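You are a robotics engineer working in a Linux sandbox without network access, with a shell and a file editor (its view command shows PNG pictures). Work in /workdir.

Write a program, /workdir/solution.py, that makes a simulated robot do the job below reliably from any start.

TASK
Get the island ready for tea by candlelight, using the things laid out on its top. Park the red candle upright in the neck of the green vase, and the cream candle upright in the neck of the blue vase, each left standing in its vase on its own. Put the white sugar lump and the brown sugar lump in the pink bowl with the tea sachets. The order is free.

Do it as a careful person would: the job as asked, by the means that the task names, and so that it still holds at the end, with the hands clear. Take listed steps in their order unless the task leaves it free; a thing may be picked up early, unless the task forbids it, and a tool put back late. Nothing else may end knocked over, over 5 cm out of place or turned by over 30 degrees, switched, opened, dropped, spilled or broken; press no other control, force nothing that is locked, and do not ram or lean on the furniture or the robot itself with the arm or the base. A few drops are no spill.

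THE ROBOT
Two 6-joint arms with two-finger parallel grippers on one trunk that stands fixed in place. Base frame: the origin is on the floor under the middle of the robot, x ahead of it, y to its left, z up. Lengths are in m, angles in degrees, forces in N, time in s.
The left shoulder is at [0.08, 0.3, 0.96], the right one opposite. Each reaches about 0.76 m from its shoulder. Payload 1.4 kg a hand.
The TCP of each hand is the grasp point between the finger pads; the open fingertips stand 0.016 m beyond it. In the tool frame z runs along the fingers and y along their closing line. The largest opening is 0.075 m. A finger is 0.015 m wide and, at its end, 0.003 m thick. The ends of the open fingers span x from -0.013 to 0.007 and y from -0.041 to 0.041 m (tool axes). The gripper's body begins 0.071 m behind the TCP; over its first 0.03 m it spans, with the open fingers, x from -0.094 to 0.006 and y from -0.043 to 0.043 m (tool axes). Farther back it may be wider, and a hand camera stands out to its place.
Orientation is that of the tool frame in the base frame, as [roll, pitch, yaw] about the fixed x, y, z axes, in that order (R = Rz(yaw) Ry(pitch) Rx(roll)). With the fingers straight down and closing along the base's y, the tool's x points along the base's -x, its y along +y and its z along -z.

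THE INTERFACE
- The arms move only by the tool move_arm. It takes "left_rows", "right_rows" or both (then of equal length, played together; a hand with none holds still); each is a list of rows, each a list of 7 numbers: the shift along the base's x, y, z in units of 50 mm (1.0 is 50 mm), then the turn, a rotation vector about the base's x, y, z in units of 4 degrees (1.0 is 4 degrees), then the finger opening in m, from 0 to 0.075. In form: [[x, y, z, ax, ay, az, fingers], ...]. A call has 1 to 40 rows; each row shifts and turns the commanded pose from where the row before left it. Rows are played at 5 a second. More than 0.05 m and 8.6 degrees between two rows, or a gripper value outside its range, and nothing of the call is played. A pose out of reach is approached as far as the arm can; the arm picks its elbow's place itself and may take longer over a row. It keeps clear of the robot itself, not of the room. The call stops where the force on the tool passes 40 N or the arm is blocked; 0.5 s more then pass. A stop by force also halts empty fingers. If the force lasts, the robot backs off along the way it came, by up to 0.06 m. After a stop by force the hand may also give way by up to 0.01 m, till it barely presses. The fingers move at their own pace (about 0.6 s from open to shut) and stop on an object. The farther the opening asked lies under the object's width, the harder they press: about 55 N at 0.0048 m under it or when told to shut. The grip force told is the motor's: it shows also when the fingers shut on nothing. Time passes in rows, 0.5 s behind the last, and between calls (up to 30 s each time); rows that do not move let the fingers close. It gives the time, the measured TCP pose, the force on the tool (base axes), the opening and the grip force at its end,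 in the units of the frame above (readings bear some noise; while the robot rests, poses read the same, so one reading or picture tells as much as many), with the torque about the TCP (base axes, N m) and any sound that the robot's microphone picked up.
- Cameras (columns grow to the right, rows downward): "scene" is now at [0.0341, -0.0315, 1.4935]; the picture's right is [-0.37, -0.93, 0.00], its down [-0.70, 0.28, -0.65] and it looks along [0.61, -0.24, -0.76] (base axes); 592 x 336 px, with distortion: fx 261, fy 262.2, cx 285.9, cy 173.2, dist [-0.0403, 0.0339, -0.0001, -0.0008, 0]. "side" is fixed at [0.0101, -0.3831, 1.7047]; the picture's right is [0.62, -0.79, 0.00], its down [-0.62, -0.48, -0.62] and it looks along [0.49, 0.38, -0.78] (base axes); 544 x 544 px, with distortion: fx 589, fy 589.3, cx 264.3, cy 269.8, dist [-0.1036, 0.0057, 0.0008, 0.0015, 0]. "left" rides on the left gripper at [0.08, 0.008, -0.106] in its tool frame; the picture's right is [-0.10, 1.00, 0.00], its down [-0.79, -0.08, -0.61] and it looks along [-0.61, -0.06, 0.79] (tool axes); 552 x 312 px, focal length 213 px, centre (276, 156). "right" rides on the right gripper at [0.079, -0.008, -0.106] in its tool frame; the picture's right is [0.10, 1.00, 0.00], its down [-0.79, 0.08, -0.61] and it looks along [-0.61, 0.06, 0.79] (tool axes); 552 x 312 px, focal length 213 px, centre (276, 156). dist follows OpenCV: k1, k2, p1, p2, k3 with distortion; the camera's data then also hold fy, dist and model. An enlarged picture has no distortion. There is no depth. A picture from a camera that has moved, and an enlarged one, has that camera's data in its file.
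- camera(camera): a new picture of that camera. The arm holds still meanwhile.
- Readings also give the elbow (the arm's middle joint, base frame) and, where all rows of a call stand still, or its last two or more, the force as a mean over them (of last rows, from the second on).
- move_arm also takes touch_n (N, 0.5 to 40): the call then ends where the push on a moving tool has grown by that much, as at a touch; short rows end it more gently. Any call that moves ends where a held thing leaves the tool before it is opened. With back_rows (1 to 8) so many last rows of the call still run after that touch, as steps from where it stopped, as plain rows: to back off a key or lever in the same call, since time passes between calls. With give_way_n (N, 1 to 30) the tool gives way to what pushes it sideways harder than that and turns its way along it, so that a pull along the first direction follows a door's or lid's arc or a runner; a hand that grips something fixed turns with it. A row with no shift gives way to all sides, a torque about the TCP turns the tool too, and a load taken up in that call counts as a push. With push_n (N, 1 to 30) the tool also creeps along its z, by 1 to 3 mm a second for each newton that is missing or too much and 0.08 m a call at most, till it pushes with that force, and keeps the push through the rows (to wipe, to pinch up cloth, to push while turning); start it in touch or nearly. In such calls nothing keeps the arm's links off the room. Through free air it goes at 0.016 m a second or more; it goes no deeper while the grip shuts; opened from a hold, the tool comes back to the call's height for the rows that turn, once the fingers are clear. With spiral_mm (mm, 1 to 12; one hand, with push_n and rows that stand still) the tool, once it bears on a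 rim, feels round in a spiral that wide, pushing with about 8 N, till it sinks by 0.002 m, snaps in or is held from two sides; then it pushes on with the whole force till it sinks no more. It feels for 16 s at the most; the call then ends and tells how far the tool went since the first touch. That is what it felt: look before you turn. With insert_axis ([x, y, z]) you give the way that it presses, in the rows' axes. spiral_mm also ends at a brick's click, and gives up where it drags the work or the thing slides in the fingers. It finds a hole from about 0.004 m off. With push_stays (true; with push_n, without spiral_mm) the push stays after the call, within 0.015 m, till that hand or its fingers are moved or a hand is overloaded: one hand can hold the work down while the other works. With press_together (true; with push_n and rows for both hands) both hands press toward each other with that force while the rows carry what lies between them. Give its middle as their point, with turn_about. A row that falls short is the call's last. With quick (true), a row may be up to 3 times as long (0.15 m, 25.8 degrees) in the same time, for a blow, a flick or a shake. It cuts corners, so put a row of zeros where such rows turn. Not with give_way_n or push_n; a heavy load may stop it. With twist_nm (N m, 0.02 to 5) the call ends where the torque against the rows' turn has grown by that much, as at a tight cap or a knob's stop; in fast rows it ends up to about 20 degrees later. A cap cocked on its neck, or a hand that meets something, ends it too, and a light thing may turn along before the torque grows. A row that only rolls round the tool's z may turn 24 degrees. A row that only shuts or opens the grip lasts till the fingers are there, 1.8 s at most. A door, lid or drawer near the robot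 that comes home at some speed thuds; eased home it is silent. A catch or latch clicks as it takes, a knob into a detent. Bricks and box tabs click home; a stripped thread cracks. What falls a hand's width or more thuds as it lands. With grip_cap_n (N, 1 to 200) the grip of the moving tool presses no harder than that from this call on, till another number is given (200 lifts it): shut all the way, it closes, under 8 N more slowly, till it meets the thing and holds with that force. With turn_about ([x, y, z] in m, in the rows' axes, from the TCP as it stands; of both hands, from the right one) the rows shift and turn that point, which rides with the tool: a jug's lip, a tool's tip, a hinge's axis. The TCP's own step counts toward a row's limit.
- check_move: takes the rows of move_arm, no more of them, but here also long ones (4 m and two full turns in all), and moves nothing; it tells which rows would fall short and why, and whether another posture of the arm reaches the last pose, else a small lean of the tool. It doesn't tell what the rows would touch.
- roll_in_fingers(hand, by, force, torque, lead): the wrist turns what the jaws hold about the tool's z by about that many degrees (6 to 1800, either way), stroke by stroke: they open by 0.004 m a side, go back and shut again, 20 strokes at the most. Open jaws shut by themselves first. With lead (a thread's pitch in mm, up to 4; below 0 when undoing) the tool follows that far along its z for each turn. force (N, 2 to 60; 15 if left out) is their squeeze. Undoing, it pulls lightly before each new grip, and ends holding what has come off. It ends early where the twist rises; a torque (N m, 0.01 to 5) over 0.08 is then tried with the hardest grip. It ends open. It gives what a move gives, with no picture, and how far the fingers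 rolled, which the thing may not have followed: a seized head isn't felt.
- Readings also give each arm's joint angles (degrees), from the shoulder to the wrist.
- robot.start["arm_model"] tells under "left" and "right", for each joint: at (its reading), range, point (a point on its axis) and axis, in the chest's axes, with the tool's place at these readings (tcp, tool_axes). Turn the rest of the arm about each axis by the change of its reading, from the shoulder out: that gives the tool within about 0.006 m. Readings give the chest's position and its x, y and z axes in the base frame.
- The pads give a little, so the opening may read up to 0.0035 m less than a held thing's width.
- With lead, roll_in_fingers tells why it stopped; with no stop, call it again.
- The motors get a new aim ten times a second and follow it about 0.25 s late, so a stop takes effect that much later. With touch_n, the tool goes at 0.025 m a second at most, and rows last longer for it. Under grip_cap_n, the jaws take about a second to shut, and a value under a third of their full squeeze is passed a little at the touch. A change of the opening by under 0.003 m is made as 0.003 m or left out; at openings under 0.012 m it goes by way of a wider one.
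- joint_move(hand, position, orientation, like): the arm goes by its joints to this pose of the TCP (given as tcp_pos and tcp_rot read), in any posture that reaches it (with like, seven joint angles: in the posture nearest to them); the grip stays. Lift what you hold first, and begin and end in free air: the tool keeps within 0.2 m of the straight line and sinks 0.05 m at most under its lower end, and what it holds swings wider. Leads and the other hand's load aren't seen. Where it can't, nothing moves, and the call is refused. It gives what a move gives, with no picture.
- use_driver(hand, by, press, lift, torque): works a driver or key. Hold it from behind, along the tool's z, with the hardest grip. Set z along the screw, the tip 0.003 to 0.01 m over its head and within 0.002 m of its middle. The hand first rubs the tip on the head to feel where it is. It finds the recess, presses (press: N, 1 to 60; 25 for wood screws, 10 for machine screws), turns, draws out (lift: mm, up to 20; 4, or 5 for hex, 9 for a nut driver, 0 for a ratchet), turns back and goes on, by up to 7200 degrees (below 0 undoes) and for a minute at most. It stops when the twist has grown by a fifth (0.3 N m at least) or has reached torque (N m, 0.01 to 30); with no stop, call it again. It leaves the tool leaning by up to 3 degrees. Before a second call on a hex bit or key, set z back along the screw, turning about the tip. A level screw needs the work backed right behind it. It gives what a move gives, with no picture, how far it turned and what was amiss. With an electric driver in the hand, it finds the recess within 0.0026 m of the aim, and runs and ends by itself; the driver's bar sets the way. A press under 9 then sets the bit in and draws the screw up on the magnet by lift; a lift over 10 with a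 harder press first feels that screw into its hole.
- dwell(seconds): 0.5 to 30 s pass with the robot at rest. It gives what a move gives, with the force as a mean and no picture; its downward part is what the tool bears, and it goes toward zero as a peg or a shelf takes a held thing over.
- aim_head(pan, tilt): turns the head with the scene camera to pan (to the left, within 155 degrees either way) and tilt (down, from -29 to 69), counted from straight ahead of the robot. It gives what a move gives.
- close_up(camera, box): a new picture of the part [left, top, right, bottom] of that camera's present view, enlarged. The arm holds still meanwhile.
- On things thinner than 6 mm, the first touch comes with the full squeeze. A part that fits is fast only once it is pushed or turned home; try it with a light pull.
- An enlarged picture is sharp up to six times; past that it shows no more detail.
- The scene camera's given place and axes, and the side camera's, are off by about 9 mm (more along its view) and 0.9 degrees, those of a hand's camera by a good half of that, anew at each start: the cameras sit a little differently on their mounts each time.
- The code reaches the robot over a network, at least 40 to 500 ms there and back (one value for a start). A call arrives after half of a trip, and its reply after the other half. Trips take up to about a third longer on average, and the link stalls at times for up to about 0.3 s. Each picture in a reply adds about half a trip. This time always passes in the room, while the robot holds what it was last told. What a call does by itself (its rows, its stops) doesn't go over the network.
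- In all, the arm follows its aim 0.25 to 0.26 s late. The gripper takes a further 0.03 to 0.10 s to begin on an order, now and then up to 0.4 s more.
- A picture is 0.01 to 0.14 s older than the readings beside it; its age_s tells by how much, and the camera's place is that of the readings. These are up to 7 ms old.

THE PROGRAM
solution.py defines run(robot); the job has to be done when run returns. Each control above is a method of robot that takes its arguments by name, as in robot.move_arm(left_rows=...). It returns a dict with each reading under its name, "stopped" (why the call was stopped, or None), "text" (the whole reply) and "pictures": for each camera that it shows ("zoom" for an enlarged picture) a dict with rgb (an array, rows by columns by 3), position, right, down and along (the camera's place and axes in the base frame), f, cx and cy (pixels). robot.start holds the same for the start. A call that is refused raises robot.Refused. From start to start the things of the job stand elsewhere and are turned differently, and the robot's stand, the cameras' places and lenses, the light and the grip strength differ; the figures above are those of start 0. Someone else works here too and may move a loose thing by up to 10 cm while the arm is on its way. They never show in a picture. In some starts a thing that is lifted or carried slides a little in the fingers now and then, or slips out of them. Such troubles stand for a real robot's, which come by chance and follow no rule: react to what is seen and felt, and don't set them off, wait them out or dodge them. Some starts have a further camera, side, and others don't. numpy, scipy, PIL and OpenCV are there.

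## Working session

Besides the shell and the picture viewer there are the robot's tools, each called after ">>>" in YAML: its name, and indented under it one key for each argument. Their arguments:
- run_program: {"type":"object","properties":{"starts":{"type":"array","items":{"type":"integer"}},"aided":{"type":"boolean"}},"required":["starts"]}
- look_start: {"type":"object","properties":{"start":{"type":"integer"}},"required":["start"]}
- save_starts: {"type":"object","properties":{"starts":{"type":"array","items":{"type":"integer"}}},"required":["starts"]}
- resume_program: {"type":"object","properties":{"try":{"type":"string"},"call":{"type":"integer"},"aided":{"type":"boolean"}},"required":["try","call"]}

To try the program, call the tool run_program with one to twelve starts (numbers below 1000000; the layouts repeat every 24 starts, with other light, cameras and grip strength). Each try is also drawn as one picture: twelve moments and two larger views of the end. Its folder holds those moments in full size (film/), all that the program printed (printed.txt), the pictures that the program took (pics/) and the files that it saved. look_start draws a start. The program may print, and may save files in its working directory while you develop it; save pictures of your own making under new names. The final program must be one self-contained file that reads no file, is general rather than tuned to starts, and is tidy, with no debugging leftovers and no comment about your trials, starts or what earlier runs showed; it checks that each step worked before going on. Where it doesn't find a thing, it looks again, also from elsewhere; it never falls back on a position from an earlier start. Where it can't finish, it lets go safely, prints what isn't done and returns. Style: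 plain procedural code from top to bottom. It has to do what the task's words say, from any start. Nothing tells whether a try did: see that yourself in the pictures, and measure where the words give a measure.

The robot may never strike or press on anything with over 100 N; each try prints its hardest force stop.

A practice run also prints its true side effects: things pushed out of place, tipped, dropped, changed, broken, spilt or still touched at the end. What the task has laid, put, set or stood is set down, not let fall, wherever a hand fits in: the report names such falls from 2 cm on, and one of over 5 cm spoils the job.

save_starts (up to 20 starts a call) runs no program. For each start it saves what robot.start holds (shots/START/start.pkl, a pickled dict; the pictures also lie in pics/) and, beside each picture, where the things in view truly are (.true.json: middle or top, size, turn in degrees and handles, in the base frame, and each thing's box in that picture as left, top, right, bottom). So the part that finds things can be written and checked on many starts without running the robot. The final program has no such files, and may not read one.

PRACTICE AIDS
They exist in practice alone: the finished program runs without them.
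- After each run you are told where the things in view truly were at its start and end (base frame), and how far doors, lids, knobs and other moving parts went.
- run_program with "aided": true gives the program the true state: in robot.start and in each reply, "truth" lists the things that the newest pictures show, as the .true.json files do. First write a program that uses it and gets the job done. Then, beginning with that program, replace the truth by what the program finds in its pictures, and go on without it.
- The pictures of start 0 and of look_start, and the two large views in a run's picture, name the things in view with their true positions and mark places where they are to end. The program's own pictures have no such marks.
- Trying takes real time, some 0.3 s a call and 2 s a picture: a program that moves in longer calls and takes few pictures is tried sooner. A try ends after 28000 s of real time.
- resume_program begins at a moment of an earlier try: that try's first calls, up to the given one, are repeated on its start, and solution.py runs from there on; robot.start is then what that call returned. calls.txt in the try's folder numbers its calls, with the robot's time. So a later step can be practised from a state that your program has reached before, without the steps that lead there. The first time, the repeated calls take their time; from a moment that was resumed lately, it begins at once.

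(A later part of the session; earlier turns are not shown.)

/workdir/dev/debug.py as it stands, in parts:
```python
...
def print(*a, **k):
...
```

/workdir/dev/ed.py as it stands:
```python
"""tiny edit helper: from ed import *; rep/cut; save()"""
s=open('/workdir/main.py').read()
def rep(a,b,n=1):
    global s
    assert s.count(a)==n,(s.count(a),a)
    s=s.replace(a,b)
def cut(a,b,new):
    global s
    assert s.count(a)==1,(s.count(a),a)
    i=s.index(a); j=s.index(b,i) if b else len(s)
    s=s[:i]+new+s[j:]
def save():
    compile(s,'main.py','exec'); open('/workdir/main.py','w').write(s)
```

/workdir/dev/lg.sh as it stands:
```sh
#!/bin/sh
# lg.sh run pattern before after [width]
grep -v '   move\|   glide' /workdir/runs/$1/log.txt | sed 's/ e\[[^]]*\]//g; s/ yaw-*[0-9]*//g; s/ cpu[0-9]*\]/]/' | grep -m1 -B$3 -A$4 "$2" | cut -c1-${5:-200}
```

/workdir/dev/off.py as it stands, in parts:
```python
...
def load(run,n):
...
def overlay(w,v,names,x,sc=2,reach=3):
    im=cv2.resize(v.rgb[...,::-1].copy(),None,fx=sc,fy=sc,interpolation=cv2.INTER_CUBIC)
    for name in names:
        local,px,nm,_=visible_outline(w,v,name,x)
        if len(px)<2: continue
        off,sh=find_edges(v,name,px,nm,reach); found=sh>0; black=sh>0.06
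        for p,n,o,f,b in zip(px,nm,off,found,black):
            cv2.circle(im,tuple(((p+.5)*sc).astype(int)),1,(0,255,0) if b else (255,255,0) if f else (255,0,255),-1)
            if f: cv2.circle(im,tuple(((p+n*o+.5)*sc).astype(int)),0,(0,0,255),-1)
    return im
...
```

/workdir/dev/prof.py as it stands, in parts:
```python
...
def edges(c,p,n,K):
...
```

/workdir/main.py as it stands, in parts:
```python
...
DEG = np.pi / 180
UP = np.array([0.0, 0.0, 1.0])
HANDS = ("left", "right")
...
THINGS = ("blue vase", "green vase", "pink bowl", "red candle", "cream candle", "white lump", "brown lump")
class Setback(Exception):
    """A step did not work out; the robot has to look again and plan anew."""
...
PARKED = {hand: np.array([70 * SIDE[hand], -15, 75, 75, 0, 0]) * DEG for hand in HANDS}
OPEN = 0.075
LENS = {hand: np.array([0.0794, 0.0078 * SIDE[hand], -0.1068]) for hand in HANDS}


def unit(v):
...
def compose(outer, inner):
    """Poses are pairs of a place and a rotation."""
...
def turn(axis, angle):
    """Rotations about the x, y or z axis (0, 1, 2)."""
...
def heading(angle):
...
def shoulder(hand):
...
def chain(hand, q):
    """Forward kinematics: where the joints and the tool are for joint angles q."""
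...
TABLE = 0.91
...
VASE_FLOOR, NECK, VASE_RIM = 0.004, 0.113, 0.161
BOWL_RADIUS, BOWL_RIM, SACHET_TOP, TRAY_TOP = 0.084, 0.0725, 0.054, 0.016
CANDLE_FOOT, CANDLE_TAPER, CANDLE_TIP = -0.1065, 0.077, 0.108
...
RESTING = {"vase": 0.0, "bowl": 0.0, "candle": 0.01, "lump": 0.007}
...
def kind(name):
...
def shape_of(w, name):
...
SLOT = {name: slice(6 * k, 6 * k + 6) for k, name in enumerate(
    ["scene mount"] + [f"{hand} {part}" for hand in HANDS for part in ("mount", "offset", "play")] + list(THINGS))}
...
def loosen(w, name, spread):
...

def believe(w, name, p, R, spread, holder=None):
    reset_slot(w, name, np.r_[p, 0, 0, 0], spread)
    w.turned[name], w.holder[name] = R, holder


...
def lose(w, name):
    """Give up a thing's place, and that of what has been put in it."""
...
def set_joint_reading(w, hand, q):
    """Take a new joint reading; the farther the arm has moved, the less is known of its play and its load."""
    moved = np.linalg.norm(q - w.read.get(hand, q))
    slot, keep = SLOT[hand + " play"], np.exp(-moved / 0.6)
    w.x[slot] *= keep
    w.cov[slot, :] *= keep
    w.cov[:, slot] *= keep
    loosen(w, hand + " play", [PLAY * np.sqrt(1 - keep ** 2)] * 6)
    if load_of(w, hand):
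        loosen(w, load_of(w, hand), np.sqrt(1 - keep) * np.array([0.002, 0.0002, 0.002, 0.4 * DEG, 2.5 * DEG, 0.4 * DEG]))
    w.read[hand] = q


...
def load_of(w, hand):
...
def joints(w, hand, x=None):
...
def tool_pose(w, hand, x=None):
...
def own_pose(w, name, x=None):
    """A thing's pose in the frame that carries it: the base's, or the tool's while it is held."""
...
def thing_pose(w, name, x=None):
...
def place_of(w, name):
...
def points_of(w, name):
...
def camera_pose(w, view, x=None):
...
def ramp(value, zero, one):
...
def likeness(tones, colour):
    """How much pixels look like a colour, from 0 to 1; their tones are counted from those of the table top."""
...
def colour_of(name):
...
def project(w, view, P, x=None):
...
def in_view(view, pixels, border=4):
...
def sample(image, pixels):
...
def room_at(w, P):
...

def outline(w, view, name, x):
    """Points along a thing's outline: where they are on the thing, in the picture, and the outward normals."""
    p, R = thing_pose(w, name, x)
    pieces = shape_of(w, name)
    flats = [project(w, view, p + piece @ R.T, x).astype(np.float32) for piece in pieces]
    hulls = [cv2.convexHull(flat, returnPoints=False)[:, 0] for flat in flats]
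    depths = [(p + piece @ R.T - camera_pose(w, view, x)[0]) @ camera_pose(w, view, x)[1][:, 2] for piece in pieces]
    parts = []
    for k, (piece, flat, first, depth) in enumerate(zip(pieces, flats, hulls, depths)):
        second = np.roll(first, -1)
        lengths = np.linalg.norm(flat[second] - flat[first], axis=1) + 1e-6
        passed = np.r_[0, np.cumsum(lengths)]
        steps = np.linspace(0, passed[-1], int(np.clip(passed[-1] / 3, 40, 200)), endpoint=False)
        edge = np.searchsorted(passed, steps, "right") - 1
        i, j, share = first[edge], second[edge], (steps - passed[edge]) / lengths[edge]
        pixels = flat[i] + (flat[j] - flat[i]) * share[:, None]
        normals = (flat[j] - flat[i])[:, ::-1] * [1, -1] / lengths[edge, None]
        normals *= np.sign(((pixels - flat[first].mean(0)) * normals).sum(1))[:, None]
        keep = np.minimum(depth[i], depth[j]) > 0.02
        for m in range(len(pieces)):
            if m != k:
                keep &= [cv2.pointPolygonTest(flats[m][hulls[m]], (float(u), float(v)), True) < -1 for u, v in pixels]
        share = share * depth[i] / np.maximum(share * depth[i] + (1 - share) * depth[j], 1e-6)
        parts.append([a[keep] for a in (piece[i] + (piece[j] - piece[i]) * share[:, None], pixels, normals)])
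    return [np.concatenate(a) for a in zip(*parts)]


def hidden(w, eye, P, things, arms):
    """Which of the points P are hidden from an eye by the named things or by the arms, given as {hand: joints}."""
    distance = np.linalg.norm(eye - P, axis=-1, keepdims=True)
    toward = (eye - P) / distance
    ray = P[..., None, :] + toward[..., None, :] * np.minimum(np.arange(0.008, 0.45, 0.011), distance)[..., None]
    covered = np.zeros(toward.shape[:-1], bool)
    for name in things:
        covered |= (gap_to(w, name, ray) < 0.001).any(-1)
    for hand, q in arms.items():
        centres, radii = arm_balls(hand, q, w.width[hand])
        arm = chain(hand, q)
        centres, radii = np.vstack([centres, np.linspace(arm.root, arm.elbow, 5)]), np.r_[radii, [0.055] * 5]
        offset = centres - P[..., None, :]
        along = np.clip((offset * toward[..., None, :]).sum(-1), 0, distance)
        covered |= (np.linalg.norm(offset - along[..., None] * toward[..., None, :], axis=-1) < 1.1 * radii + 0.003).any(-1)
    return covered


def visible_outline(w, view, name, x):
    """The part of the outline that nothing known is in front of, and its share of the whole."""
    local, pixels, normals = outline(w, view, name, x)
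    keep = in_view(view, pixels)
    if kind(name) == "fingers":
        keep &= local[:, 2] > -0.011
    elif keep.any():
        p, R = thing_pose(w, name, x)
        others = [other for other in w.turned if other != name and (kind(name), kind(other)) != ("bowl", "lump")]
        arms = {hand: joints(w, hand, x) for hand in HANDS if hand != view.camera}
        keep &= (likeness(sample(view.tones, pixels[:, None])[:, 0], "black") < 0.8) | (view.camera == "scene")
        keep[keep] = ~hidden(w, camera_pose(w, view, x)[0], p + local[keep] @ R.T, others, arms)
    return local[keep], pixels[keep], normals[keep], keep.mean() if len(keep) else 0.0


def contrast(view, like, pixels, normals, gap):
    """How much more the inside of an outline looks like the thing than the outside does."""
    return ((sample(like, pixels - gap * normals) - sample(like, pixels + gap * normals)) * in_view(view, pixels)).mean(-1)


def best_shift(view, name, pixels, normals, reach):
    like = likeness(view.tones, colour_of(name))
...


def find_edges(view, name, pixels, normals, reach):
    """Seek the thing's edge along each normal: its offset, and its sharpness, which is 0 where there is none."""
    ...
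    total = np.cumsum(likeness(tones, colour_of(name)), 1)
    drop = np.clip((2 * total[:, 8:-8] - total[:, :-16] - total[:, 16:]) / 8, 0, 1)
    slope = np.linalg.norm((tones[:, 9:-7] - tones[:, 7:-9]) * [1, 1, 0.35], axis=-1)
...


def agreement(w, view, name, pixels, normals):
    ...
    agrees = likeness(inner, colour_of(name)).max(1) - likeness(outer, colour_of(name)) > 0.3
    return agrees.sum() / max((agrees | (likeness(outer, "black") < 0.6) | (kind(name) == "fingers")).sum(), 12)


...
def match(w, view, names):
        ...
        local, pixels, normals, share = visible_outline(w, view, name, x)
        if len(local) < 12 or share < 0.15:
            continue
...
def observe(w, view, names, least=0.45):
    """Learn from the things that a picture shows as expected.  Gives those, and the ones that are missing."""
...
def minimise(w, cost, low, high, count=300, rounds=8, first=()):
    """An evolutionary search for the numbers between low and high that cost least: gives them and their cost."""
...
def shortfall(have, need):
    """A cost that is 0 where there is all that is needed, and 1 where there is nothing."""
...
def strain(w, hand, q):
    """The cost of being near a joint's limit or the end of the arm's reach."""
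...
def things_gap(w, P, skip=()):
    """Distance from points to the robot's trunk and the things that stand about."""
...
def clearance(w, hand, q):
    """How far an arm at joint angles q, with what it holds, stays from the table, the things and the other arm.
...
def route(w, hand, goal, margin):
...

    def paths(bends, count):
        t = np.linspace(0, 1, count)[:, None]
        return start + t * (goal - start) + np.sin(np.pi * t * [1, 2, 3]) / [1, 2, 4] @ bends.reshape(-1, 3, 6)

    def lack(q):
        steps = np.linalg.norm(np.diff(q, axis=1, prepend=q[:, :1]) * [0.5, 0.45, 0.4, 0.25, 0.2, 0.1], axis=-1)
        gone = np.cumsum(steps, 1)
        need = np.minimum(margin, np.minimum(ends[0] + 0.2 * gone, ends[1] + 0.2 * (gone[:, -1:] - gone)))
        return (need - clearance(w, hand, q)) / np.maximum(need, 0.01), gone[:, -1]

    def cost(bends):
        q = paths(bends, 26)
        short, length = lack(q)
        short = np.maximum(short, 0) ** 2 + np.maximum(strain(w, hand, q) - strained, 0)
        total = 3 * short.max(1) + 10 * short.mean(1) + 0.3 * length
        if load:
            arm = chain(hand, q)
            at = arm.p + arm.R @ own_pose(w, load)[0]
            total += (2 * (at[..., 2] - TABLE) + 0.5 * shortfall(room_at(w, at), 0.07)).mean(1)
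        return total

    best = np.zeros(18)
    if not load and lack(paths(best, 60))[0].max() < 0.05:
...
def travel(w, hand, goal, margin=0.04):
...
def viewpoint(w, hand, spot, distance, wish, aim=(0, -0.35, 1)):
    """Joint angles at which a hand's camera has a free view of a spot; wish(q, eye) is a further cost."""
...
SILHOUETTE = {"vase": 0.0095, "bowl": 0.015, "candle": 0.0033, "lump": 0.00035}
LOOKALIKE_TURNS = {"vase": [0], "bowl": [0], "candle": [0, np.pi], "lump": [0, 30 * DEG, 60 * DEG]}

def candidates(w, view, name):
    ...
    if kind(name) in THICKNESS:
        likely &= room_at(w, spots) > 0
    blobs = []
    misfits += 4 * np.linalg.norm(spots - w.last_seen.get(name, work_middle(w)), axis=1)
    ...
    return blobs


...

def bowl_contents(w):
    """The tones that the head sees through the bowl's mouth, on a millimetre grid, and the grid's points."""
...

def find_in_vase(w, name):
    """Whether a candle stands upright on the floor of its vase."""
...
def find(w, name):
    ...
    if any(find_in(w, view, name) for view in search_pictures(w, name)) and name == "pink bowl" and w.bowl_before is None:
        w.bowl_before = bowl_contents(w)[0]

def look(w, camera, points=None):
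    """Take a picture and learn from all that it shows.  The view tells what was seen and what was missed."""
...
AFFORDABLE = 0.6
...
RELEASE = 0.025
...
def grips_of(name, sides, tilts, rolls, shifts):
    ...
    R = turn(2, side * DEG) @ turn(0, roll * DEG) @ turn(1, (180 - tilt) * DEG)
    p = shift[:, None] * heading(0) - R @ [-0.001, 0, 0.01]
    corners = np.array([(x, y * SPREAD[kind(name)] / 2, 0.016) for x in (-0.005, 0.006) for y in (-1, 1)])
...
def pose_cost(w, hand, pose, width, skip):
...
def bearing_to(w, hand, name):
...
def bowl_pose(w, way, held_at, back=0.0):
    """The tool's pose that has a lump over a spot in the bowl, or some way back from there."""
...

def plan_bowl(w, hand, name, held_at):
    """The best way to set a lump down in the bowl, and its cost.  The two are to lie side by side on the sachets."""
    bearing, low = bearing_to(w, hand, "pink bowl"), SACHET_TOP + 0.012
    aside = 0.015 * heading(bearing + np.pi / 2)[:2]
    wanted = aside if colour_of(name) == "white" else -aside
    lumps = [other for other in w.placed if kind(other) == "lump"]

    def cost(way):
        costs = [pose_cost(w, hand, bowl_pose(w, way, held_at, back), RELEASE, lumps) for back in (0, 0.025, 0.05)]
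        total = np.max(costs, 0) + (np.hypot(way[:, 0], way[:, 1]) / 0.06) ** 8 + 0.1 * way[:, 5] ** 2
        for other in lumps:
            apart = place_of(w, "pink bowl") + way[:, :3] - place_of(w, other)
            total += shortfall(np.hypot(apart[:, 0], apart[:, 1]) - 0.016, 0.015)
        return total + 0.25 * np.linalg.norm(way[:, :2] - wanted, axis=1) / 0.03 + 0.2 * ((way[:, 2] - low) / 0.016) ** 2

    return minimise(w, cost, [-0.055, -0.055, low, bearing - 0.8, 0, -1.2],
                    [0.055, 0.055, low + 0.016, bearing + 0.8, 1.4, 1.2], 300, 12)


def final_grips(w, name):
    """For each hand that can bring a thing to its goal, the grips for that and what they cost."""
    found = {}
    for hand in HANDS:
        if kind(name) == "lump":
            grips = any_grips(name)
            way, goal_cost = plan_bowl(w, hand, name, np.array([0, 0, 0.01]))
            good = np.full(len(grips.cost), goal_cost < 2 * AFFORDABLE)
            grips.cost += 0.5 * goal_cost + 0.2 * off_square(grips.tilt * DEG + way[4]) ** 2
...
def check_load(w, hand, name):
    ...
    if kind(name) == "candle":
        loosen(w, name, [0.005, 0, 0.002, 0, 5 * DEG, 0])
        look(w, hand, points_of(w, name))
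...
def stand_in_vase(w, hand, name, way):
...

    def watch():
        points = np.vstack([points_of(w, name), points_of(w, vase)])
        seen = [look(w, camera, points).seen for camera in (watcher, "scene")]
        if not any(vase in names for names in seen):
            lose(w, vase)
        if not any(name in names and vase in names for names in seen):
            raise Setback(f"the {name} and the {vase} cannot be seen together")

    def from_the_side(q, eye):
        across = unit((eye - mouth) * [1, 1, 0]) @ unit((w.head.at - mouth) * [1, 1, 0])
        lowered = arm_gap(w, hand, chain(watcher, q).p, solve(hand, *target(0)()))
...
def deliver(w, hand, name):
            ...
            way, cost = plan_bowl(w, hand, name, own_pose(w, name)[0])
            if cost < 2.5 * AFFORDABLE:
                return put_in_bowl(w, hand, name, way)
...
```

View /tmp/v/a.png

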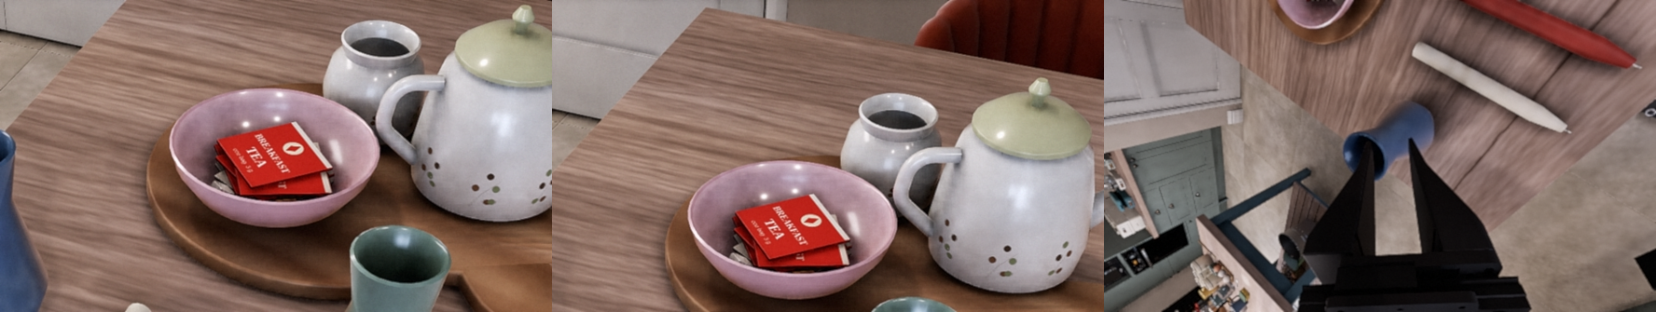

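```bash
cd /workdir/dev; cat > lumps.py <<'E'
from off import *
import re,glob
np.set_printoptions(precision=0)
def tr(w,key):
    T=w.truth['things'] if isinstance(w.truth,dict) else w.truth
    c=[t for t in T if t['name']==key and 'centre' in t]; return np.array(c[0]['centre']) if c else np.full(3,np.nan)
for d in sorted(glob.glob(f'../runs/{sys.argv[1]}*')):
    r=d.split('/')[-1]; L=open(d+'/log.txt').read().splitlines(); way=None
    for i,l in enumerate(L):
        if 'plan_bowl' in l: way=l.split('plan_bowl')[1]
        if '>> put_in_bowl' in l:
            name=' '.join(l.split()[-2:]); key='sugar lump' if name[0]=='w' else 'brown sugar lump'
            j=next(k for k in range(i,len(L)) if '>> find' in L[k] or 'PRINT' in L[k])
            vs=[int(m.group(1)) for x in L[i:j] if (m:=re.search(r'\] v(\d+) ',x))]
            g=[x for x in L[i:j] if 'glide asked' in x]
            out=''
            for n in vs[-2:]:
                w,v=load(r,n)
                if name in w.turned:
                    e=(tr(w,key)-place_of(w,name))-(np.r_[tr(w,'tea bowl')[:2],.91]-place_of(w,'pink bowl')); 
                    if e[0]==e[0]: out=f'true-est {e*1000}'
            k=next((k for k in range(j,len(L)) if 'AT GOAL' in L[k]),j); n=[int(m.group(1)) for x in L[j:k] if (m:=re.search(r'\] v(\d+) ',x))]
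            w,v=load(r,n[-1]) if n else (w,v)
            print(r[4:],name[0],way,out,'miss',re.search(r'miss (\[.*?\])',g[-2]).group(1) if len(g)>1 else '','end',(tr(w,key)-np.r_[tr(w,'tea bowl')[:2],.91])*1000)
E
python3 lumps.py 011
```

```text
start10 w  right [-10.5  11.   74.4] [ 16.3  20.2 -15.1] 0.14 true-est [1. 4. 0.] miss [-0.6 -1.9  1. ] end [-3. 10. 63.]
start10 b  right [ -8.7 -18.9  75. ] [13.8 22.3 -3.8] 0.19 true-est [ 2. -2. -3.] miss [ 1.  -1.  -1.7] end [ -8. -22.  62.]
start13 w  left [-24.2  13.3  81.8] [-13.5  15.9  17.6] 0.46 true-est [ 1. -2.  1.] miss [ 0.4  0.9 -1.1] end [-42.  29.  42.]
start13 b  left [-36.8  -8.3  75.4] [-2.4 20.2 -0.9] 0.52 true-est [ 3.  1. -0.] miss [-0.  -1.7 -0.6] end [-43. -26.  43.]
start19 w  left [-0.7 15.  73.8] [-1. 25. -0.] 0.05 true-est [-2.  2. -0.] miss [-0.3  0.5  0.5] end [-5. 16. 65.]
start19 b  left [ -5.2 -13.6  74.1] [-17.   24.5  -1.6] 0.12 true-est [-1.  2.  1.] miss [-0.6 -0.1 -0.9] end [ -8. -15.  63.]
start21 w  left [-0.9 14.8 75.4] [ 2.8 26.4 -0.4] 0.08 true-est [ 5. -3.  2.] miss [-1.2  0.6 -0.4] end [-1. 12. 65.]
start21 b  left [  1.  -14.9  71.1] [ 7.4 26.8  0.5] 0.02 true-est [ 3. -1.  2.] miss [-1.3  1.1 -0.5] end [  5. -15.  61.]
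start22 w  right [-26.    5.5  78.2] [ 21.4  16.5 -16.3] 0.37 true-est [-1.  2.  1.] miss [ 0.9 -0.4 -0.1] end [-21.   5.  62.]
start22 b  right [-34.2 -21.2  76.2] [14.6 21.6 -3.7] 0.54 true-est [0. 0. 1.] miss [ 1.3 -0.3 -0.4] end [-39. -28.  44.]
start3 w  right [-11.3   7.5  75.5] [ 21.1  17.8 -17.6] 0.20 true-est [-5. -2. -1.] miss [ 0.5 -0.7 -0.6] end [-11.   1.  62.]
start3 b  right [-12.2 -30.5  78.5] [  7.4  19.3 -15.1] 0.34 true-est [-2. -1.  1.] miss [ 1.2 -0.6  1.2] end [-31. -45.  48.]
start5 w  right [-9.6 10.9 76. ] [ 20.2  18.4 -20.3] 0.17 true-est [-0.  1.  2.] miss [-0.  -1.6  0.3] end [-2.  6. 63.]
start5 b  right [ -9.6 -21.8  73.5] [ 12.6  20.6 -11.4] 0.20 true-est [ 3. -4.  1.] miss [-1.4 -1.3 -7.4] end [-12. -33.  58.]
start9 w  right [-11.2   7.5  75.1] [ 19.7  17.9 -17.6] 0.20 true-est [-2. -1.  0.] miss [ 0.3  0.1 -0.2] end [-7.  1. 62.]
start9 b  right [ -7.6 -30.1  78. ] [  9.8  19.  -15.4] 0.30 true-est [-2. -1.  1.] miss [-0.8  1.4 -1. ] end [-13. -43.  56.]
```

```bash
cd /workdir/dev; python3 - <<'E'
from ed import *
# outline sampling
cut('''def outline(w, view, name, x):''','''def hidden(''','''def outline(w, view, name, x):
    """Points along the part of a thing's outline that is in the picture: where they are on the thing,
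    their pixels and their outward normals; and the share of the outline that they stand for."""
    (p, R), (eye, axes), pieces = thing_pose(w, name, x), camera_pose(w, view, x), shape_of(w, name)
    flats = [project(w, view, p + piece @ R.T, x).astype(np.float32) for piece in pieces]
    hulls = [cv2.convexHull(flat, returnPoints=False)[:, 0] for flat in flats]
    parts, shown = [], []
    for k, (piece, flat, first) in enumerate(zip(pieces, flats, hulls)):
        second, depth = np.roll(first, -1), (p + piece @ R.T - eye) @ axes[:, 2]
        lengths = np.linalg.norm(flat[second] - flat[first], axis=1) + 1e-6
        passed = np.r_[0, np.cumsum(lengths)]
        steps = np.linspace(0, passed[-1], int(np.clip(passed[-1] / 3, 40, 3000)), endpoint=False)
        edge = np.searchsorted(passed, steps, "right") - 1
        i, j, share = first[edge], second[edge], (steps - passed[edge]) / lengths[edge]
        pixels = flat[i] + (flat[j] - flat[i]) * share[:, None]
        normals = (flat[j] - flat[i])[:, ::-1] * [1, -1] / lengths[edge, None]
        normals *= np.sign(((pixels - flat[first].mean(0)) * normals).sum(1))[:, None]
        shown.append((np.minimum(depth[i], depth[j]) > 0.02) & in_view(view, pixels))
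        keep = np.flatnonzero(shown[-1])[::1 + shown[-1].sum() // 220]
        for m in range(len(pieces)):
            if m != k:
                keep = [n for n in keep if cv2.pointPolygonTest(flats[m][hulls[m]], pixels[n].tolist(), True) < -1]
        share = share * depth[i] / np.maximum(share * depth[i] + (1 - share) * depth[j], 1e-6)
        parts.append([a[keep] for a in (piece[i] + (piece[j] - piece[i]) * share[:, None], pixels, normals)])
    return *(np.concatenate(a) for a in zip(*parts)), np.concatenate(shown).mean()


''')
rep('''    local, pixels, normals = outline(w, view, name, x)
    keep = in_view(view, pixels)
''','''    local, pixels, normals, share = outline(w, view, name, x)
    keep = np.ones(len(local), bool)
''')
rep('''keep.mean() if len(keep) else 0.0''','''share * keep.sum() / max(len(keep), 1)''')
rep('''        if len(local) < 12 or share < 0.15:''','''        if len(local) < (12 if share > 0.15 else 100):''')
# edge-aware cream candle
cut('''def contrast(view, like''','''def find_edges''','''def blends_in(w, name):
    """The cream candle stands out from the table by its colour, but from the room's walls only by its edges."""
    return colour_of(name) == "cream" and w.holder[name] is not None


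def edginess(view, pixels, normals, gap):
    step = sample(view.tones, pixels + gap * normals) - sample(view.tones, pixels - gap * normals)
    return ramp(np.linalg.norm(step * [1, 1, 0.35], axis=-1), 0.03, 0.09)


def best_shift(w, view, name, pixels, normals, reach):
    """The shift of an outline at which its inside looks most like the thing and its outside least, and how much so."""
    like = likeness(view.tones, colour_of(name))
    best, step = np.zeros(2), max(1.0, reach / 16)
    for span, step in ((reach, step), (step, step / 3)):
        axis, gap = np.arange(-span, span + step / 2, step), max(2.5, step)
        shifts = best + np.stack(np.meshgrid(axis, axis), -1).reshape(-1, 2)
        moved = shifts[:, None] + pixels
        contrast = sample(like, moved - gap * normals) - sample(like, moved + gap * normals)
        if blends_in(w, name):
            contrast = (contrast + edginess(view, moved, normals, gap)) / 2
        scores = (contrast * in_view(view, moved)).mean(-1)
        best = shifts[np.argmax(scores - 0.03 * (np.linalg.norm(shifts, axis=1) / reach) ** 2)]
    return best, scores.max()


''')
rep('def find_edges(view, name','def find_edges(w, view, name')
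rep('''total[:, 16:]) / 8, 0, 1)''','''total[:, 16:]) / 8, 0.45 * blends_in(w, name), 1)''')
rep('find_edges(view, name, pixels, normals, reach)','find_edges(w, view, name, pixels, normals, reach)')
rep('best_shift(view, name, pixels','best_shift(w, view, name, pixels')
rep('''    return agrees.sum() / max(''','''    if blends_in(w, name):
        agrees |= edginess(view, pixels[:, None], normals[:, None], 1.5)[:, 0] > 0.5
    return agrees.sum() / max(''')
# route
cut('''    def paths(bends, count):''','''    best = np.zeros(18)''','''    def paths(bends, count):
        t = (1 - np.cos(np.linspace(0, np.pi, count)[:, None])) / 2
        return start + t * (goal - start) + np.sin(np.pi * t * [1, 2, 3]) / [1, 2, 4] @ bends.reshape(-1, 3, 6)

    def lack(q):
        steps = np.linalg.norm(np.diff(q, axis=1, prepend=q[:, :1]) * [0.5, 0.45, 0.4, 0.25, 0.2, 0.1], axis=-1)
        gone = np.cumsum(steps, 1)
        need = np.minimum(margin, np.minimum(ends[0] + 0.2 * gone, ends[1] + 0.2 * (gone[:, -1:] - gone)))
        return (need - clearance(w, hand, q)) / np.maximum(need, 0.01), steps

    def cost(bends):
        q = paths(bends, 30)
        short, steps = lack(q)
        short = np.maximum(short, 0) ** 2 + np.maximum(strain(w, hand, q) - strained, 0)
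        toll = 0.3 + 10 * short
        if load:
            arm = chain(hand, q)
            at = arm.p + arm.R @ own_pose(w, load)[0]
            toll += 2.5 * (at[..., 2] - TABLE) + 0.7 * shortfall(room_at(w, at), 0.07)
        return 3 * short.max(1) + (toll * steps).sum(1) + 2 * steps.max(1)

''')
# bowl
cut('''def bowl_contents(w):''','''def find_in_vase''','''def along_sight(P, eye, height):
    return P + (P - eye) * (height - P[..., 2:]) / (P - eye)[..., 2:]


def bowl_contents(w, camera):
    """The tones seen through the bowl's mouth, laid out on the grid over the sachets, and the camera's place."""
    view, middle = look(w, camera, points_of(w, "pink bowl")), place_of(w, "pink bowl")
    eye, arms = camera_pose(w, view)[0], {hand: joints(w, hand) for hand in HANDS if hand != camera}
    mouth = along_sight(middle + BOWL_GRID, eye, TABLE + BOWL_RIM)
    pixels = project(w, view, mouth)
    free = (np.linalg.norm((mouth - middle)[..., :2], axis=-1) < BOWL_RADIUS - 0.003) & in_view(view, pixels)
    free[free] = ~hidden(w, eye, mouth[free], [], arms)
    return np.where(free[..., None], sample(view.tones, pixels), np.nan), eye


def patch_in_bowl(w, name, camera, allowed, width):
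    """Take a patch of a lump's colour in the allowed part of the bowl, at least so many millimetres wide, for that lump."""
    tones, eye = bowl_contents(w, camera)
    mask = ((likeness(tones, colour_of(name)) > 0.5) & allowed).astype(np.uint8)
    _, labels, stats, _ = cv2.connectedComponentsWithStats(cv2.morphologyEx(mask, cv2.MORPH_OPEN, np.ones((width, width))))
    areas = stats[1:, cv2.CC_STAT_AREA]
    if areas.max(initial=0) >= 30:
        spot = place_of(w, "pink bowl") + BOWL_GRID[labels == 1 + areas.argmax()].mean(0)
        believe(w, name, along_sight(spot, eye, spot[2] + RESTING["lump"]), np.eye(3), [0.005] * 3 + [0] * 3)
    return name in w.turned


def find_in_bowl(w, name):
    """Whether a lump has appeared in the bowl.  Behind the near wall, only a hand's camera can see it."""
    was_there = ~(likeness(w.bowl_before, colour_of(name)) < 0.3)
    if patch_in_bowl(w, name, "scene", cv2.dilate(was_there.astype(np.uint8), np.ones((5, 5))) == 0, 3):
        return True
    middle = place_of(w, "pink bowl") + SACHET_TOP * UP
    hand = min(HANDS, key=lambda hand: np.linalg.norm(middle - shoulder(hand)) + 10 * bool(load_of(w, hand)))
    travel(w, hand, viewpoint(w, hand, middle, 0.28, lambda q, eye: 3 * (1 - unit(eye - middle)[:, 2])), 0.06)
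    return patch_in_bowl(w, name, hand, np.linalg.norm(BOWL_GRID[..., :2], axis=-1) < 0.068, 6)


''')
rep('''LOOKALIKE_TURNS =''','''BOWL_GRID = np.stack(np.meshgrid(*[np.linspace(-0.11, 0.11, 221)] * 2, [SACHET_TOP], indexing="ij"), -1)[:, :, 0]
LOOKALIKE_TURNS =''')
rep('bowl_contents(w)[0]','bowl_contents(w, "scene")[0]')
rep('''        likely &= room_at(w, spots) > 0
''','''        likely &= (room_at(w, spots) > 0) & (things_gap(w, spots) > -0.002)
''')
cut('''def plan_bowl(''','''def final_grips''','''def plan_bowl(w, hand, name, held_at):
    """The best way to set a lump down in the bowl, and what the arm's poses cost.
    The two lumps are to lie side by side on the sachets, as far as the arm reaches."""
    bearing, low = bearing_to(w, hand, "pink bowl"), SACHET_TOP + 0.012
    lumps = [other for other in w.placed if kind(other) == "lump"]
    sachets = cv2.morphologyEx((likeness(w.bowl_before, "red") > 0.5).astype(np.uint8), cv2.MORPH_CLOSE, np.ones((11, 11)))
    inside = 0.001 * cv2.distanceTransform(sachets, cv2.DIST_L2, 5)

    def arm_cost(way):
        return np.max([pose_cost(w, hand, bowl_pose(w, way, held_at, back), RELEASE, lumps) for back in (0, 0.025, 0.05)], 0)

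    def cost(way):
        cells = np.round((way[:, :2] - BOWL_GRID[0, 0, :2]) / 0.001).astype(int)
        total = (arm_cost(way) + 0.6 * shortfall(inside[tuple(cells.T)], 0.024) + 3 * np.hypot(way[:, 0], way[:, 1])
                 + 0.2 * ((way[:, 2] - low) / 0.016) ** 2 + 0.2 * way[:, 5] ** 2)
        if not lumps:
            return total + 0.15 * (1 - way[:, :2] @ heading(bearing + np.pi / 2)[:2] / 0.014) ** 2
        apart = (place_of(w, "pink bowl") + way[:, :3] - place_of(w, lumps[0]))[:, :2]
        return total + shortfall(np.linalg.norm(apart, axis=1) - 0.016, 0.014)

    way = minimise(w, cost, [-0.048, -0.048, low, bearing - 0.8, 0, -1.2],
                   [0.048, 0.048, low + 0.016, bearing + 0.8, 1.4, 1.2], 300, 14)[0]
    return way, arm_cost(way[None])[0]


''')
rep('goal_cost < 2 * AFFORDABLE','goal_cost < 1.3 * AFFORDABLE')
rep('cost < 2.5 * AFFORDABLE','cost < 1.6 * AFFORDABLE')
cut('''    def watch():''','''    def from_the_side''','''    def watch():
        points = np.vstack([points_of(w, name), points_of(w, vase)])
        seen = look(w, watcher, points).seen + look(w, "scene", points).seen
        if vase not in seen:
            lose(w, vase)
            raise Setback(f"the {vase} is not where it was")
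        if name not in seen and points_of(w, name)[:, 2].min() > TABLE + VASE_RIM:
            raise Setback(f"the {name} cannot be seen over its vase")

''')
save()
E
sed -i 's/find_edges(v,name/find_edges(w,v,name/' off.py
cat > held.py <<'E'
"""held-candle fits with perturbed priors"""
from off import *
import glob,re
rng=np.random.default_rng(0); col=sys.argv[2]; name=col+' candle'; res={}
for d in sorted(glob.glob(f'../runs/{sys.argv[1]}*')):
    r=d.split('/')[-1]; L=open(d+'/log.txt').read().splitlines()
    for i,l in enumerate(L):
        if '>> stand_in_vase' in l and name in l:
            vs=[int(m.group(1)) for x in L[i:i+40] if (m:=re.search(r'\] v(\d+) ',x))][:5]
            if len(vs)<5: continue
            out=[]
            for n in vs[2:5]:
                w,v=load(r,n); hand=w.holder.get(name)
                if not hand: continue
                w0,_=load(r,vs[-1]+1); ref=compose(tool_pose(w,hand),own_pose(w0,name)) if w0.holder.get(name) else thing_pose(w,name)
                row=('own' if v.camera==hand else 'head' if v.camera=='scene' else 'watch')+':'
                for ang in (-14,-7,0,7,14):
                    w,v=load(r,n); p,R=own_pose(w0,name); T=turn(1,ang*DEG); g=np.array([0,0,.01])
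                    believe(w,name,g+T@(p-g)+[rng.normal()*.003,0,0],T@R,[.002,.0005,.002,.5*DEG,1*DEG,.5*DEG],hand)
                    M.loosen_load(w,name) if hasattr(M,'loosen_load') else loosen(w,name,[0.005,0,0.002,0,5*DEG,0])
                    seen,miss=observe(w,v,[k for k in THINGS if kind(k)!='lump'])
                    P,Q=thing_pose(w,name); e=(P+Q[:,0]*CANDLE_FOOT)-(ref[0]+ref[1][:,0]*CANDLE_FOOT)
                    row+=' %2.0f'%(np.linalg.norm(e[:2])*1000) if name in seen else '  -'
                out.append(row)
            print(r,' | '.join(out),flush=True); break
E
python3 held.py 01 cream
```

```text
010_start1 own:  -  -  - 16  - | watch:  1  0  1  1  2 | head:  7  4  1  3 29
011_start10 own: 32 10  3 13  - | watch:  2  1  0  1 11 | head:  7  2  2  5 21
011_start13 watch: 15 13  4  4 21 | own: 35  9  1  -  - | watch: 16 15 14  6  -
011_start19 own: 28  8  2  -  - | watch:  -  6  2  1  - | head:  8  4  1  4 14
011_start21 own: 34 15  1 14  - | watch:  -  4  3  -  - | head: 11  3  0  4 14
011_start22 own: 35 14  1 21  - | watch:  -  2  0  2  - | head: 11  5  1  7 17
011_start3 own: 38 11  2 17  - | watch:  -  2  1 16 19 | head:  5  4  1  9 12
011_start5 own:  -  9  1  -  - | watch:  -  2  1  1  2 | head:  8  3  2  7 16
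011_start9 own:  - 14  4 14  - | watch:  -  0  1 20 23 | head: 12  4  1  3 26
```

```bash
cd /workdir/dev; python3 held.py 011 red; python3 - <<'E'
from off import *
import glob,re
np.set_printoptions(precision=0)
for d in sorted(glob.glob('../runs/01*')):
    r=d.split('/')[-1]; L=open(d+'/log.txt').read().splitlines(); out=''
    for i,l in enumerate(L):
        if re.search('>> (stand_in_vase|set_down)',l) and 'candle' in l:
            name=' '.join(l.split()[-2:])
            vs=[int(m.group(1)) for x in L[i:i+60] if (m:=re.search(r'\] v(\d+) ',x))][:8]; last=None
            for n in vs:
                w,v=load(r,n)
                if not w.holder.get(name): break
                last=w
            if last is not None and (out.count('|')<5):
                s=last.x[SLOT[name]]; out+=f'| {l.split(">> ")[1][:3]} {s[:3]*1000} {np.degrees(s[4]):.0f}d '
    print(r,out)
E
```

```text
011_start10 own: 16  3  2 13  - | watch:  1  1  2  1  1 | head:  6  3  1  4  8
011_start13 head: 19 12  6  7 17 | watch:  7  5  3  2  4 | own: 27  8  1  9  -
011_start19 own: 21  4  6  -  - | watch:  2  1  0  1  2 | head:  8  5  1  5 10
011_start21 own: 19  8  0 10  - | watch:  1  1  0  1  1 | head:  9  5  1  6 11
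011_start22 own: 16  1  2 12  - | watch:  2  1  0  1  2 | head:  6  3  1  5  9
011_start3 own:  4  3  4 13  - | watch:  1  1  0  1  1 | head:  6  3  1  5  8
011_start5 own:  6  4  1  -  - | own:  7  3  1  -  - | head: 14  8  1  8 14
011_start9 own: 12  2  0 12  - | watch:  1  1  1  1  1 | head:  8  5  1  3  7
010_start1 | set [-36.   0.  35.] 1d | sta [66.  0. 19.] 1d | sta [66.  0. 19.] 1d | set [-4. -0.  8.] 1d | sta [66. -0. 16.] 1d 
010_start19 | set [-3. -0. 13.] 1d | set [-37.   0.  44.] -0d | set [ 0. -0. 10.] 0d | set [-1. -0. 12.] -0d | set [-18.  -0.  26.] 1d 
010_start2 | set [-4. -0. 10.] 1d | sta [66. -0. 22.] 0d | sta [66. -0. 22.] 0d | set [-4. -0. 10.] 1d | sta [69.  0. 12.] 1d 
010_start20 | set [-4. -0. 12.] 0d | sta [70. -0. 15.] -0d | set [-2. -0.  8.] 1d | sta [68. -0. 13.] 0d | sta [68. -0. 13.] 0d 
011_start10 | set [-3. -0. 10.] 1d | sta [72.  0. 12.] -1d | set [-1.  0. 10.] 1d | sta [69. -0. 11.] 0d 
011_start13 | set [-1. -0. 10.] 0d | sta [68. -0. 14.] 1d | sta [68. -0. 14.] 1d | sta [68. -0. 14.] 1d | set [-1. -0.  9.] 1d 
011_start19 | sta [66. -0. 19.] -0d | set [-51.   0.  53.] 1d | sta [68. -0. 14.] -0d 
011_start21 | sta [64. -0. 17.] 0d | sta [65.  0. 16.] 0d | set [-55.   0.  56.] -0d | sta [63. -0. 18.] -0d 
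011_start22 | set [-1. -0. 12.] 1d | sta [71. -0. 16.] -1d | sta [69. -0. 17.] -0d 
011_start3 | set [-4. -0. 22.] 1d | sta [67. -0. 14.] -1d | set [-1.  0. 12.] 1d | sta [68. -0. 18.] -3d 
011_start5 | set [ 1. -0. 12.] 1d | sta [68.  0. 14.] 1d | sta [69.  0. 14.] 0d | sta [69.  0. 13.] 0d | sta [69.  0. 13.] 0d 
011_start9 | set [-2. -0. 11.] 1d | sta [70. -0. 13.] 1d | set [ 1. -0.  7.] 0d | sta [69. -0. 17.] -0d 
```

```bash
cd /workdir/dev; python3 - <<'E'
from ed import *
rep('''def believe(w, name, p, R''','''def loosen_load(w, name, amount=1.0):
    """A held thing may slide between the pads, and swing about them."""
    swing = 6 * DEG * amount * np.r_[np.cross([0, 1, 0], own_pose(w, name)[0] - PADS), 0, 1, 0]
    w.cov[SLOT[name], SLOT[name]] += np.outer(swing, swing)
    loosen(w, name, amount * np.array([0.005, 0.0003, 0.003, 0.6 * DEG, 0, 0.6 * DEG]))


def believe(w, name, p, R''')
rep('''        loosen(w, load_of(w, hand), np.sqrt(1 - keep) * np.array([0.002, 0.0002, 0.002, 0.4 * DEG, 2.5 * DEG, 0.4 * DEG]))''',
'''        loosen_load(w, load_of(w, hand), 0.5 * np.sqrt(1 - keep))''')
rep('''        loosen(w, name, [0.005, 0, 0.002, 0, 5 * DEG, 0])''','''        loosen_load(w, name)''')
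rep('''OPEN = 0.075
''','''OPEN = 0.075
PADS = np.array([-0.001, 0.0, 0.01])
''')
rep('R @ [-0.001, 0, 0.01]','R @ PADS')
rep('np.array([0, 0, 0.01]))','PADS)')
save()
E
python3 held.py 01 cream; python3 held.py 011 red | head -4
```

```text
010_start1 own:  -  - 10 15  - | watch:  0  0  1  1  1 | head:  3  2  1  1 15
011_start10 own:  0  2  4  7  - | watch:  1  1  1  1  1 | head:  2  1  2  3 12
011_start13 watch: 13 12 11  9  9 | own: 10  5  3  -  - | watch: 17 16 15 14  -
011_start19 own:  2  4  5  -  - | watch:  4  3  2  2  - | head:  2  1  1  1 10
011_start21 own:  5  2  3 11  - | watch:  3  3  3  2  2 | head:  5  1  0  2  9
011_start22 own:  2  4  4  9  - | watch:  -  1  0  1  - | head:  1  1  3  4 11
011_start3 own:  4  2  5  9  - | watch:  -  0  1 12 11 | head:  1  2  1  1  7
011_start5 own:  1  3  3  -  - | watch:  1  1  1  1  1 | head:  1  2  3  4 10
011_start9 own:  2  4  7 11  - | watch:  - 17  1 19 19 | head:  6  3  2  2  1
011_start10 own:  1  0  2  5  - | watch:  0  2  2  0  0 | head:  1  1  2  2  3
011_start13 head: 10  9  7  7  7 | watch:  4  3  3  3  3 | own:  4  2  1  1  -
011_start19 own: 15  1  6  -  - | watch:  0  0  0  0  0 | head:  1  2  1  2  3
011_start21 own:  1  0  2  6  - | watch:  0  0  0  0  0 | head:  4  3  2  2  3Traceback (most recent call last):
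  File "/workdir/dev/held.py", line 25, in <module>
    print(r,' | '.join(out),flush=True); break
    ~~~~~^^^^^^^^^^^^^^^^^^^^^^^^^^^^^^
BrokenPipeError: [Errno 32] Broken pipe
Exception ignored on flushing sys.stdout:
BrokenPipeError: [Errno 32] Broken pipe
```

```bash
cd /workdir/dev; python3 - <<'E'
from off import *
import re
for r in ['010_start1','010_start2']:
    L=open(f'../runs/{r}/log.txt').read().splitlines()
    i=next(i for i,l in enumerate(L) if 'not where' in l)
    vs=[int(m.group(1)) for x in L[:i] if (m:=re.search(r'\] v(\d+) ',x))][-7:]
    for n in vs+[vs[-1]+2]:
        w,v=load(r,n); T=w.truth['things'] if isinstance(w.truth,dict) else w.truth
        print(r,n,v.camera,[(t['centre'],t.get('yaw')) for t in T if 'candle' in t['name'] and 'centre' in t],tool_pose(w,'right' if r[-1]=='1' else 'left')[0])
E
./lg.sh 010_start1 'not where' 7 0 170
```

```text
010_start1 50 right [([0.495, -0.34, 0.92], -180.0), ([0.495, -0.26, 0.92], -180.0)] [ 0.719 -0.282  1.032]
010_start1 51 scene [([0.495, -0.34, 0.92], -180.0), ([0.495, -0.26, 0.92], -180.0)] [ 0.154 -0.559  1.192]
010_start1 52 scene [([0.495, -0.34, 0.92], -180.0), ([0.495, -0.26, 0.92], -180.0)] [ 0.154 -0.559  1.192]
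010_start1 53 scene [([0.495, -0.34, 0.92], -180.0), ([0.495, -0.26, 0.92], -180.0)] [ 0.488 -0.337  0.992]
010_start1 54 right [([0.495, -0.34, 0.92], -180.0), ([0.495, -0.26, 0.92], -180.0)] [ 0.49  -0.337  0.993]
010_start1 55 right [([0.495, -0.34, 0.92], -180.0), ([0.495, -0.26, 0.92], -180.0)] [ 0.491 -0.338  0.99 ]
010_start1 56 right [([0.548, -0.379, 0.92], 179.0), ([0.495, -0.26, 0.92], -180.0)] [ 0.496 -0.334  0.955]
010_start1 58 scene [([0.548, -0.379, 0.92], 179.0), ([0.495, -0.26, 0.92], -180.0)] [ 0.497 -0.335  0.955]
010_start2 38 left [([0.545, 0.21, 0.92], -180.0), ([0.545, 0.29, 0.92], -180.0)] [0.761 0.237 1.032]
010_start2 39 scene [([0.545, 0.21, 0.92], -180.0), ([0.545, 0.29, 0.92], -180.0)] [0.153 0.558 1.193]
010_start2 40 scene [([0.545, 0.21, 0.92], -180.0), ([0.545, 0.29, 0.92], -180.0)] [0.154 0.558 1.193]
010_start2 41 scene [([0.545, 0.21, 0.92], -180.0), ([0.545, 0.29, 0.92], -180.0)] [0.533 0.21  0.994]
010_start2 42 left [([0.545, 0.21, 0.92], -180.0), ([0.545, 0.29, 0.92], -180.0)] [0.533 0.211 0.994]
010_start2 43 left [([0.545, 0.21, 0.92], -180.0), ([0.545, 0.29, 0.92], -180.0)] [0.535 0.212 0.994]
010_start2 44 left [([0.496, 0.241, 0.92], -180.0), ([0.545, 0.29, 0.92], -180.0)] [0.539 0.208 0.953]
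010_start2 46 scene [([0.496, 0.241, 0.92], -180.0), ([0.545, 0.29, 0.92], -180.0)] [0.538 0.207 0.953]
[c117 t272] >> pick right red candle
[c118 t276] route right to [-4.6 33.4 58.6 73.  -1.4 -5.3] clear [ 53.8  53.9  63.9  77.9  83.1  82.8  99.7 134.   21.6] min 22 cpu 1.1
[c119 t284] >> review
[c120 t284] v53 scene f685 blue vase 0.94; pink bowl 0.97; red candle 1.00; cream candle 0.99; white lump 0.76 MISSED brown lump 0.00
[c121 t284] v54 right f213 blue vase 0.91; green vase 0.90; pink bowl 0.91; red candle 1.00; cream candle 1.00 MISSED brown lump 0.00; white lump 0.15
[c122 t284] v55 right f297 green vase 0.87; red candle 1.00; cream candle 1.00 
[c124 t290] v56 right f297 cream candle 1.00 MISSED red candle 0.00
[c124 t290] PRINT the red candle is not where it was
```

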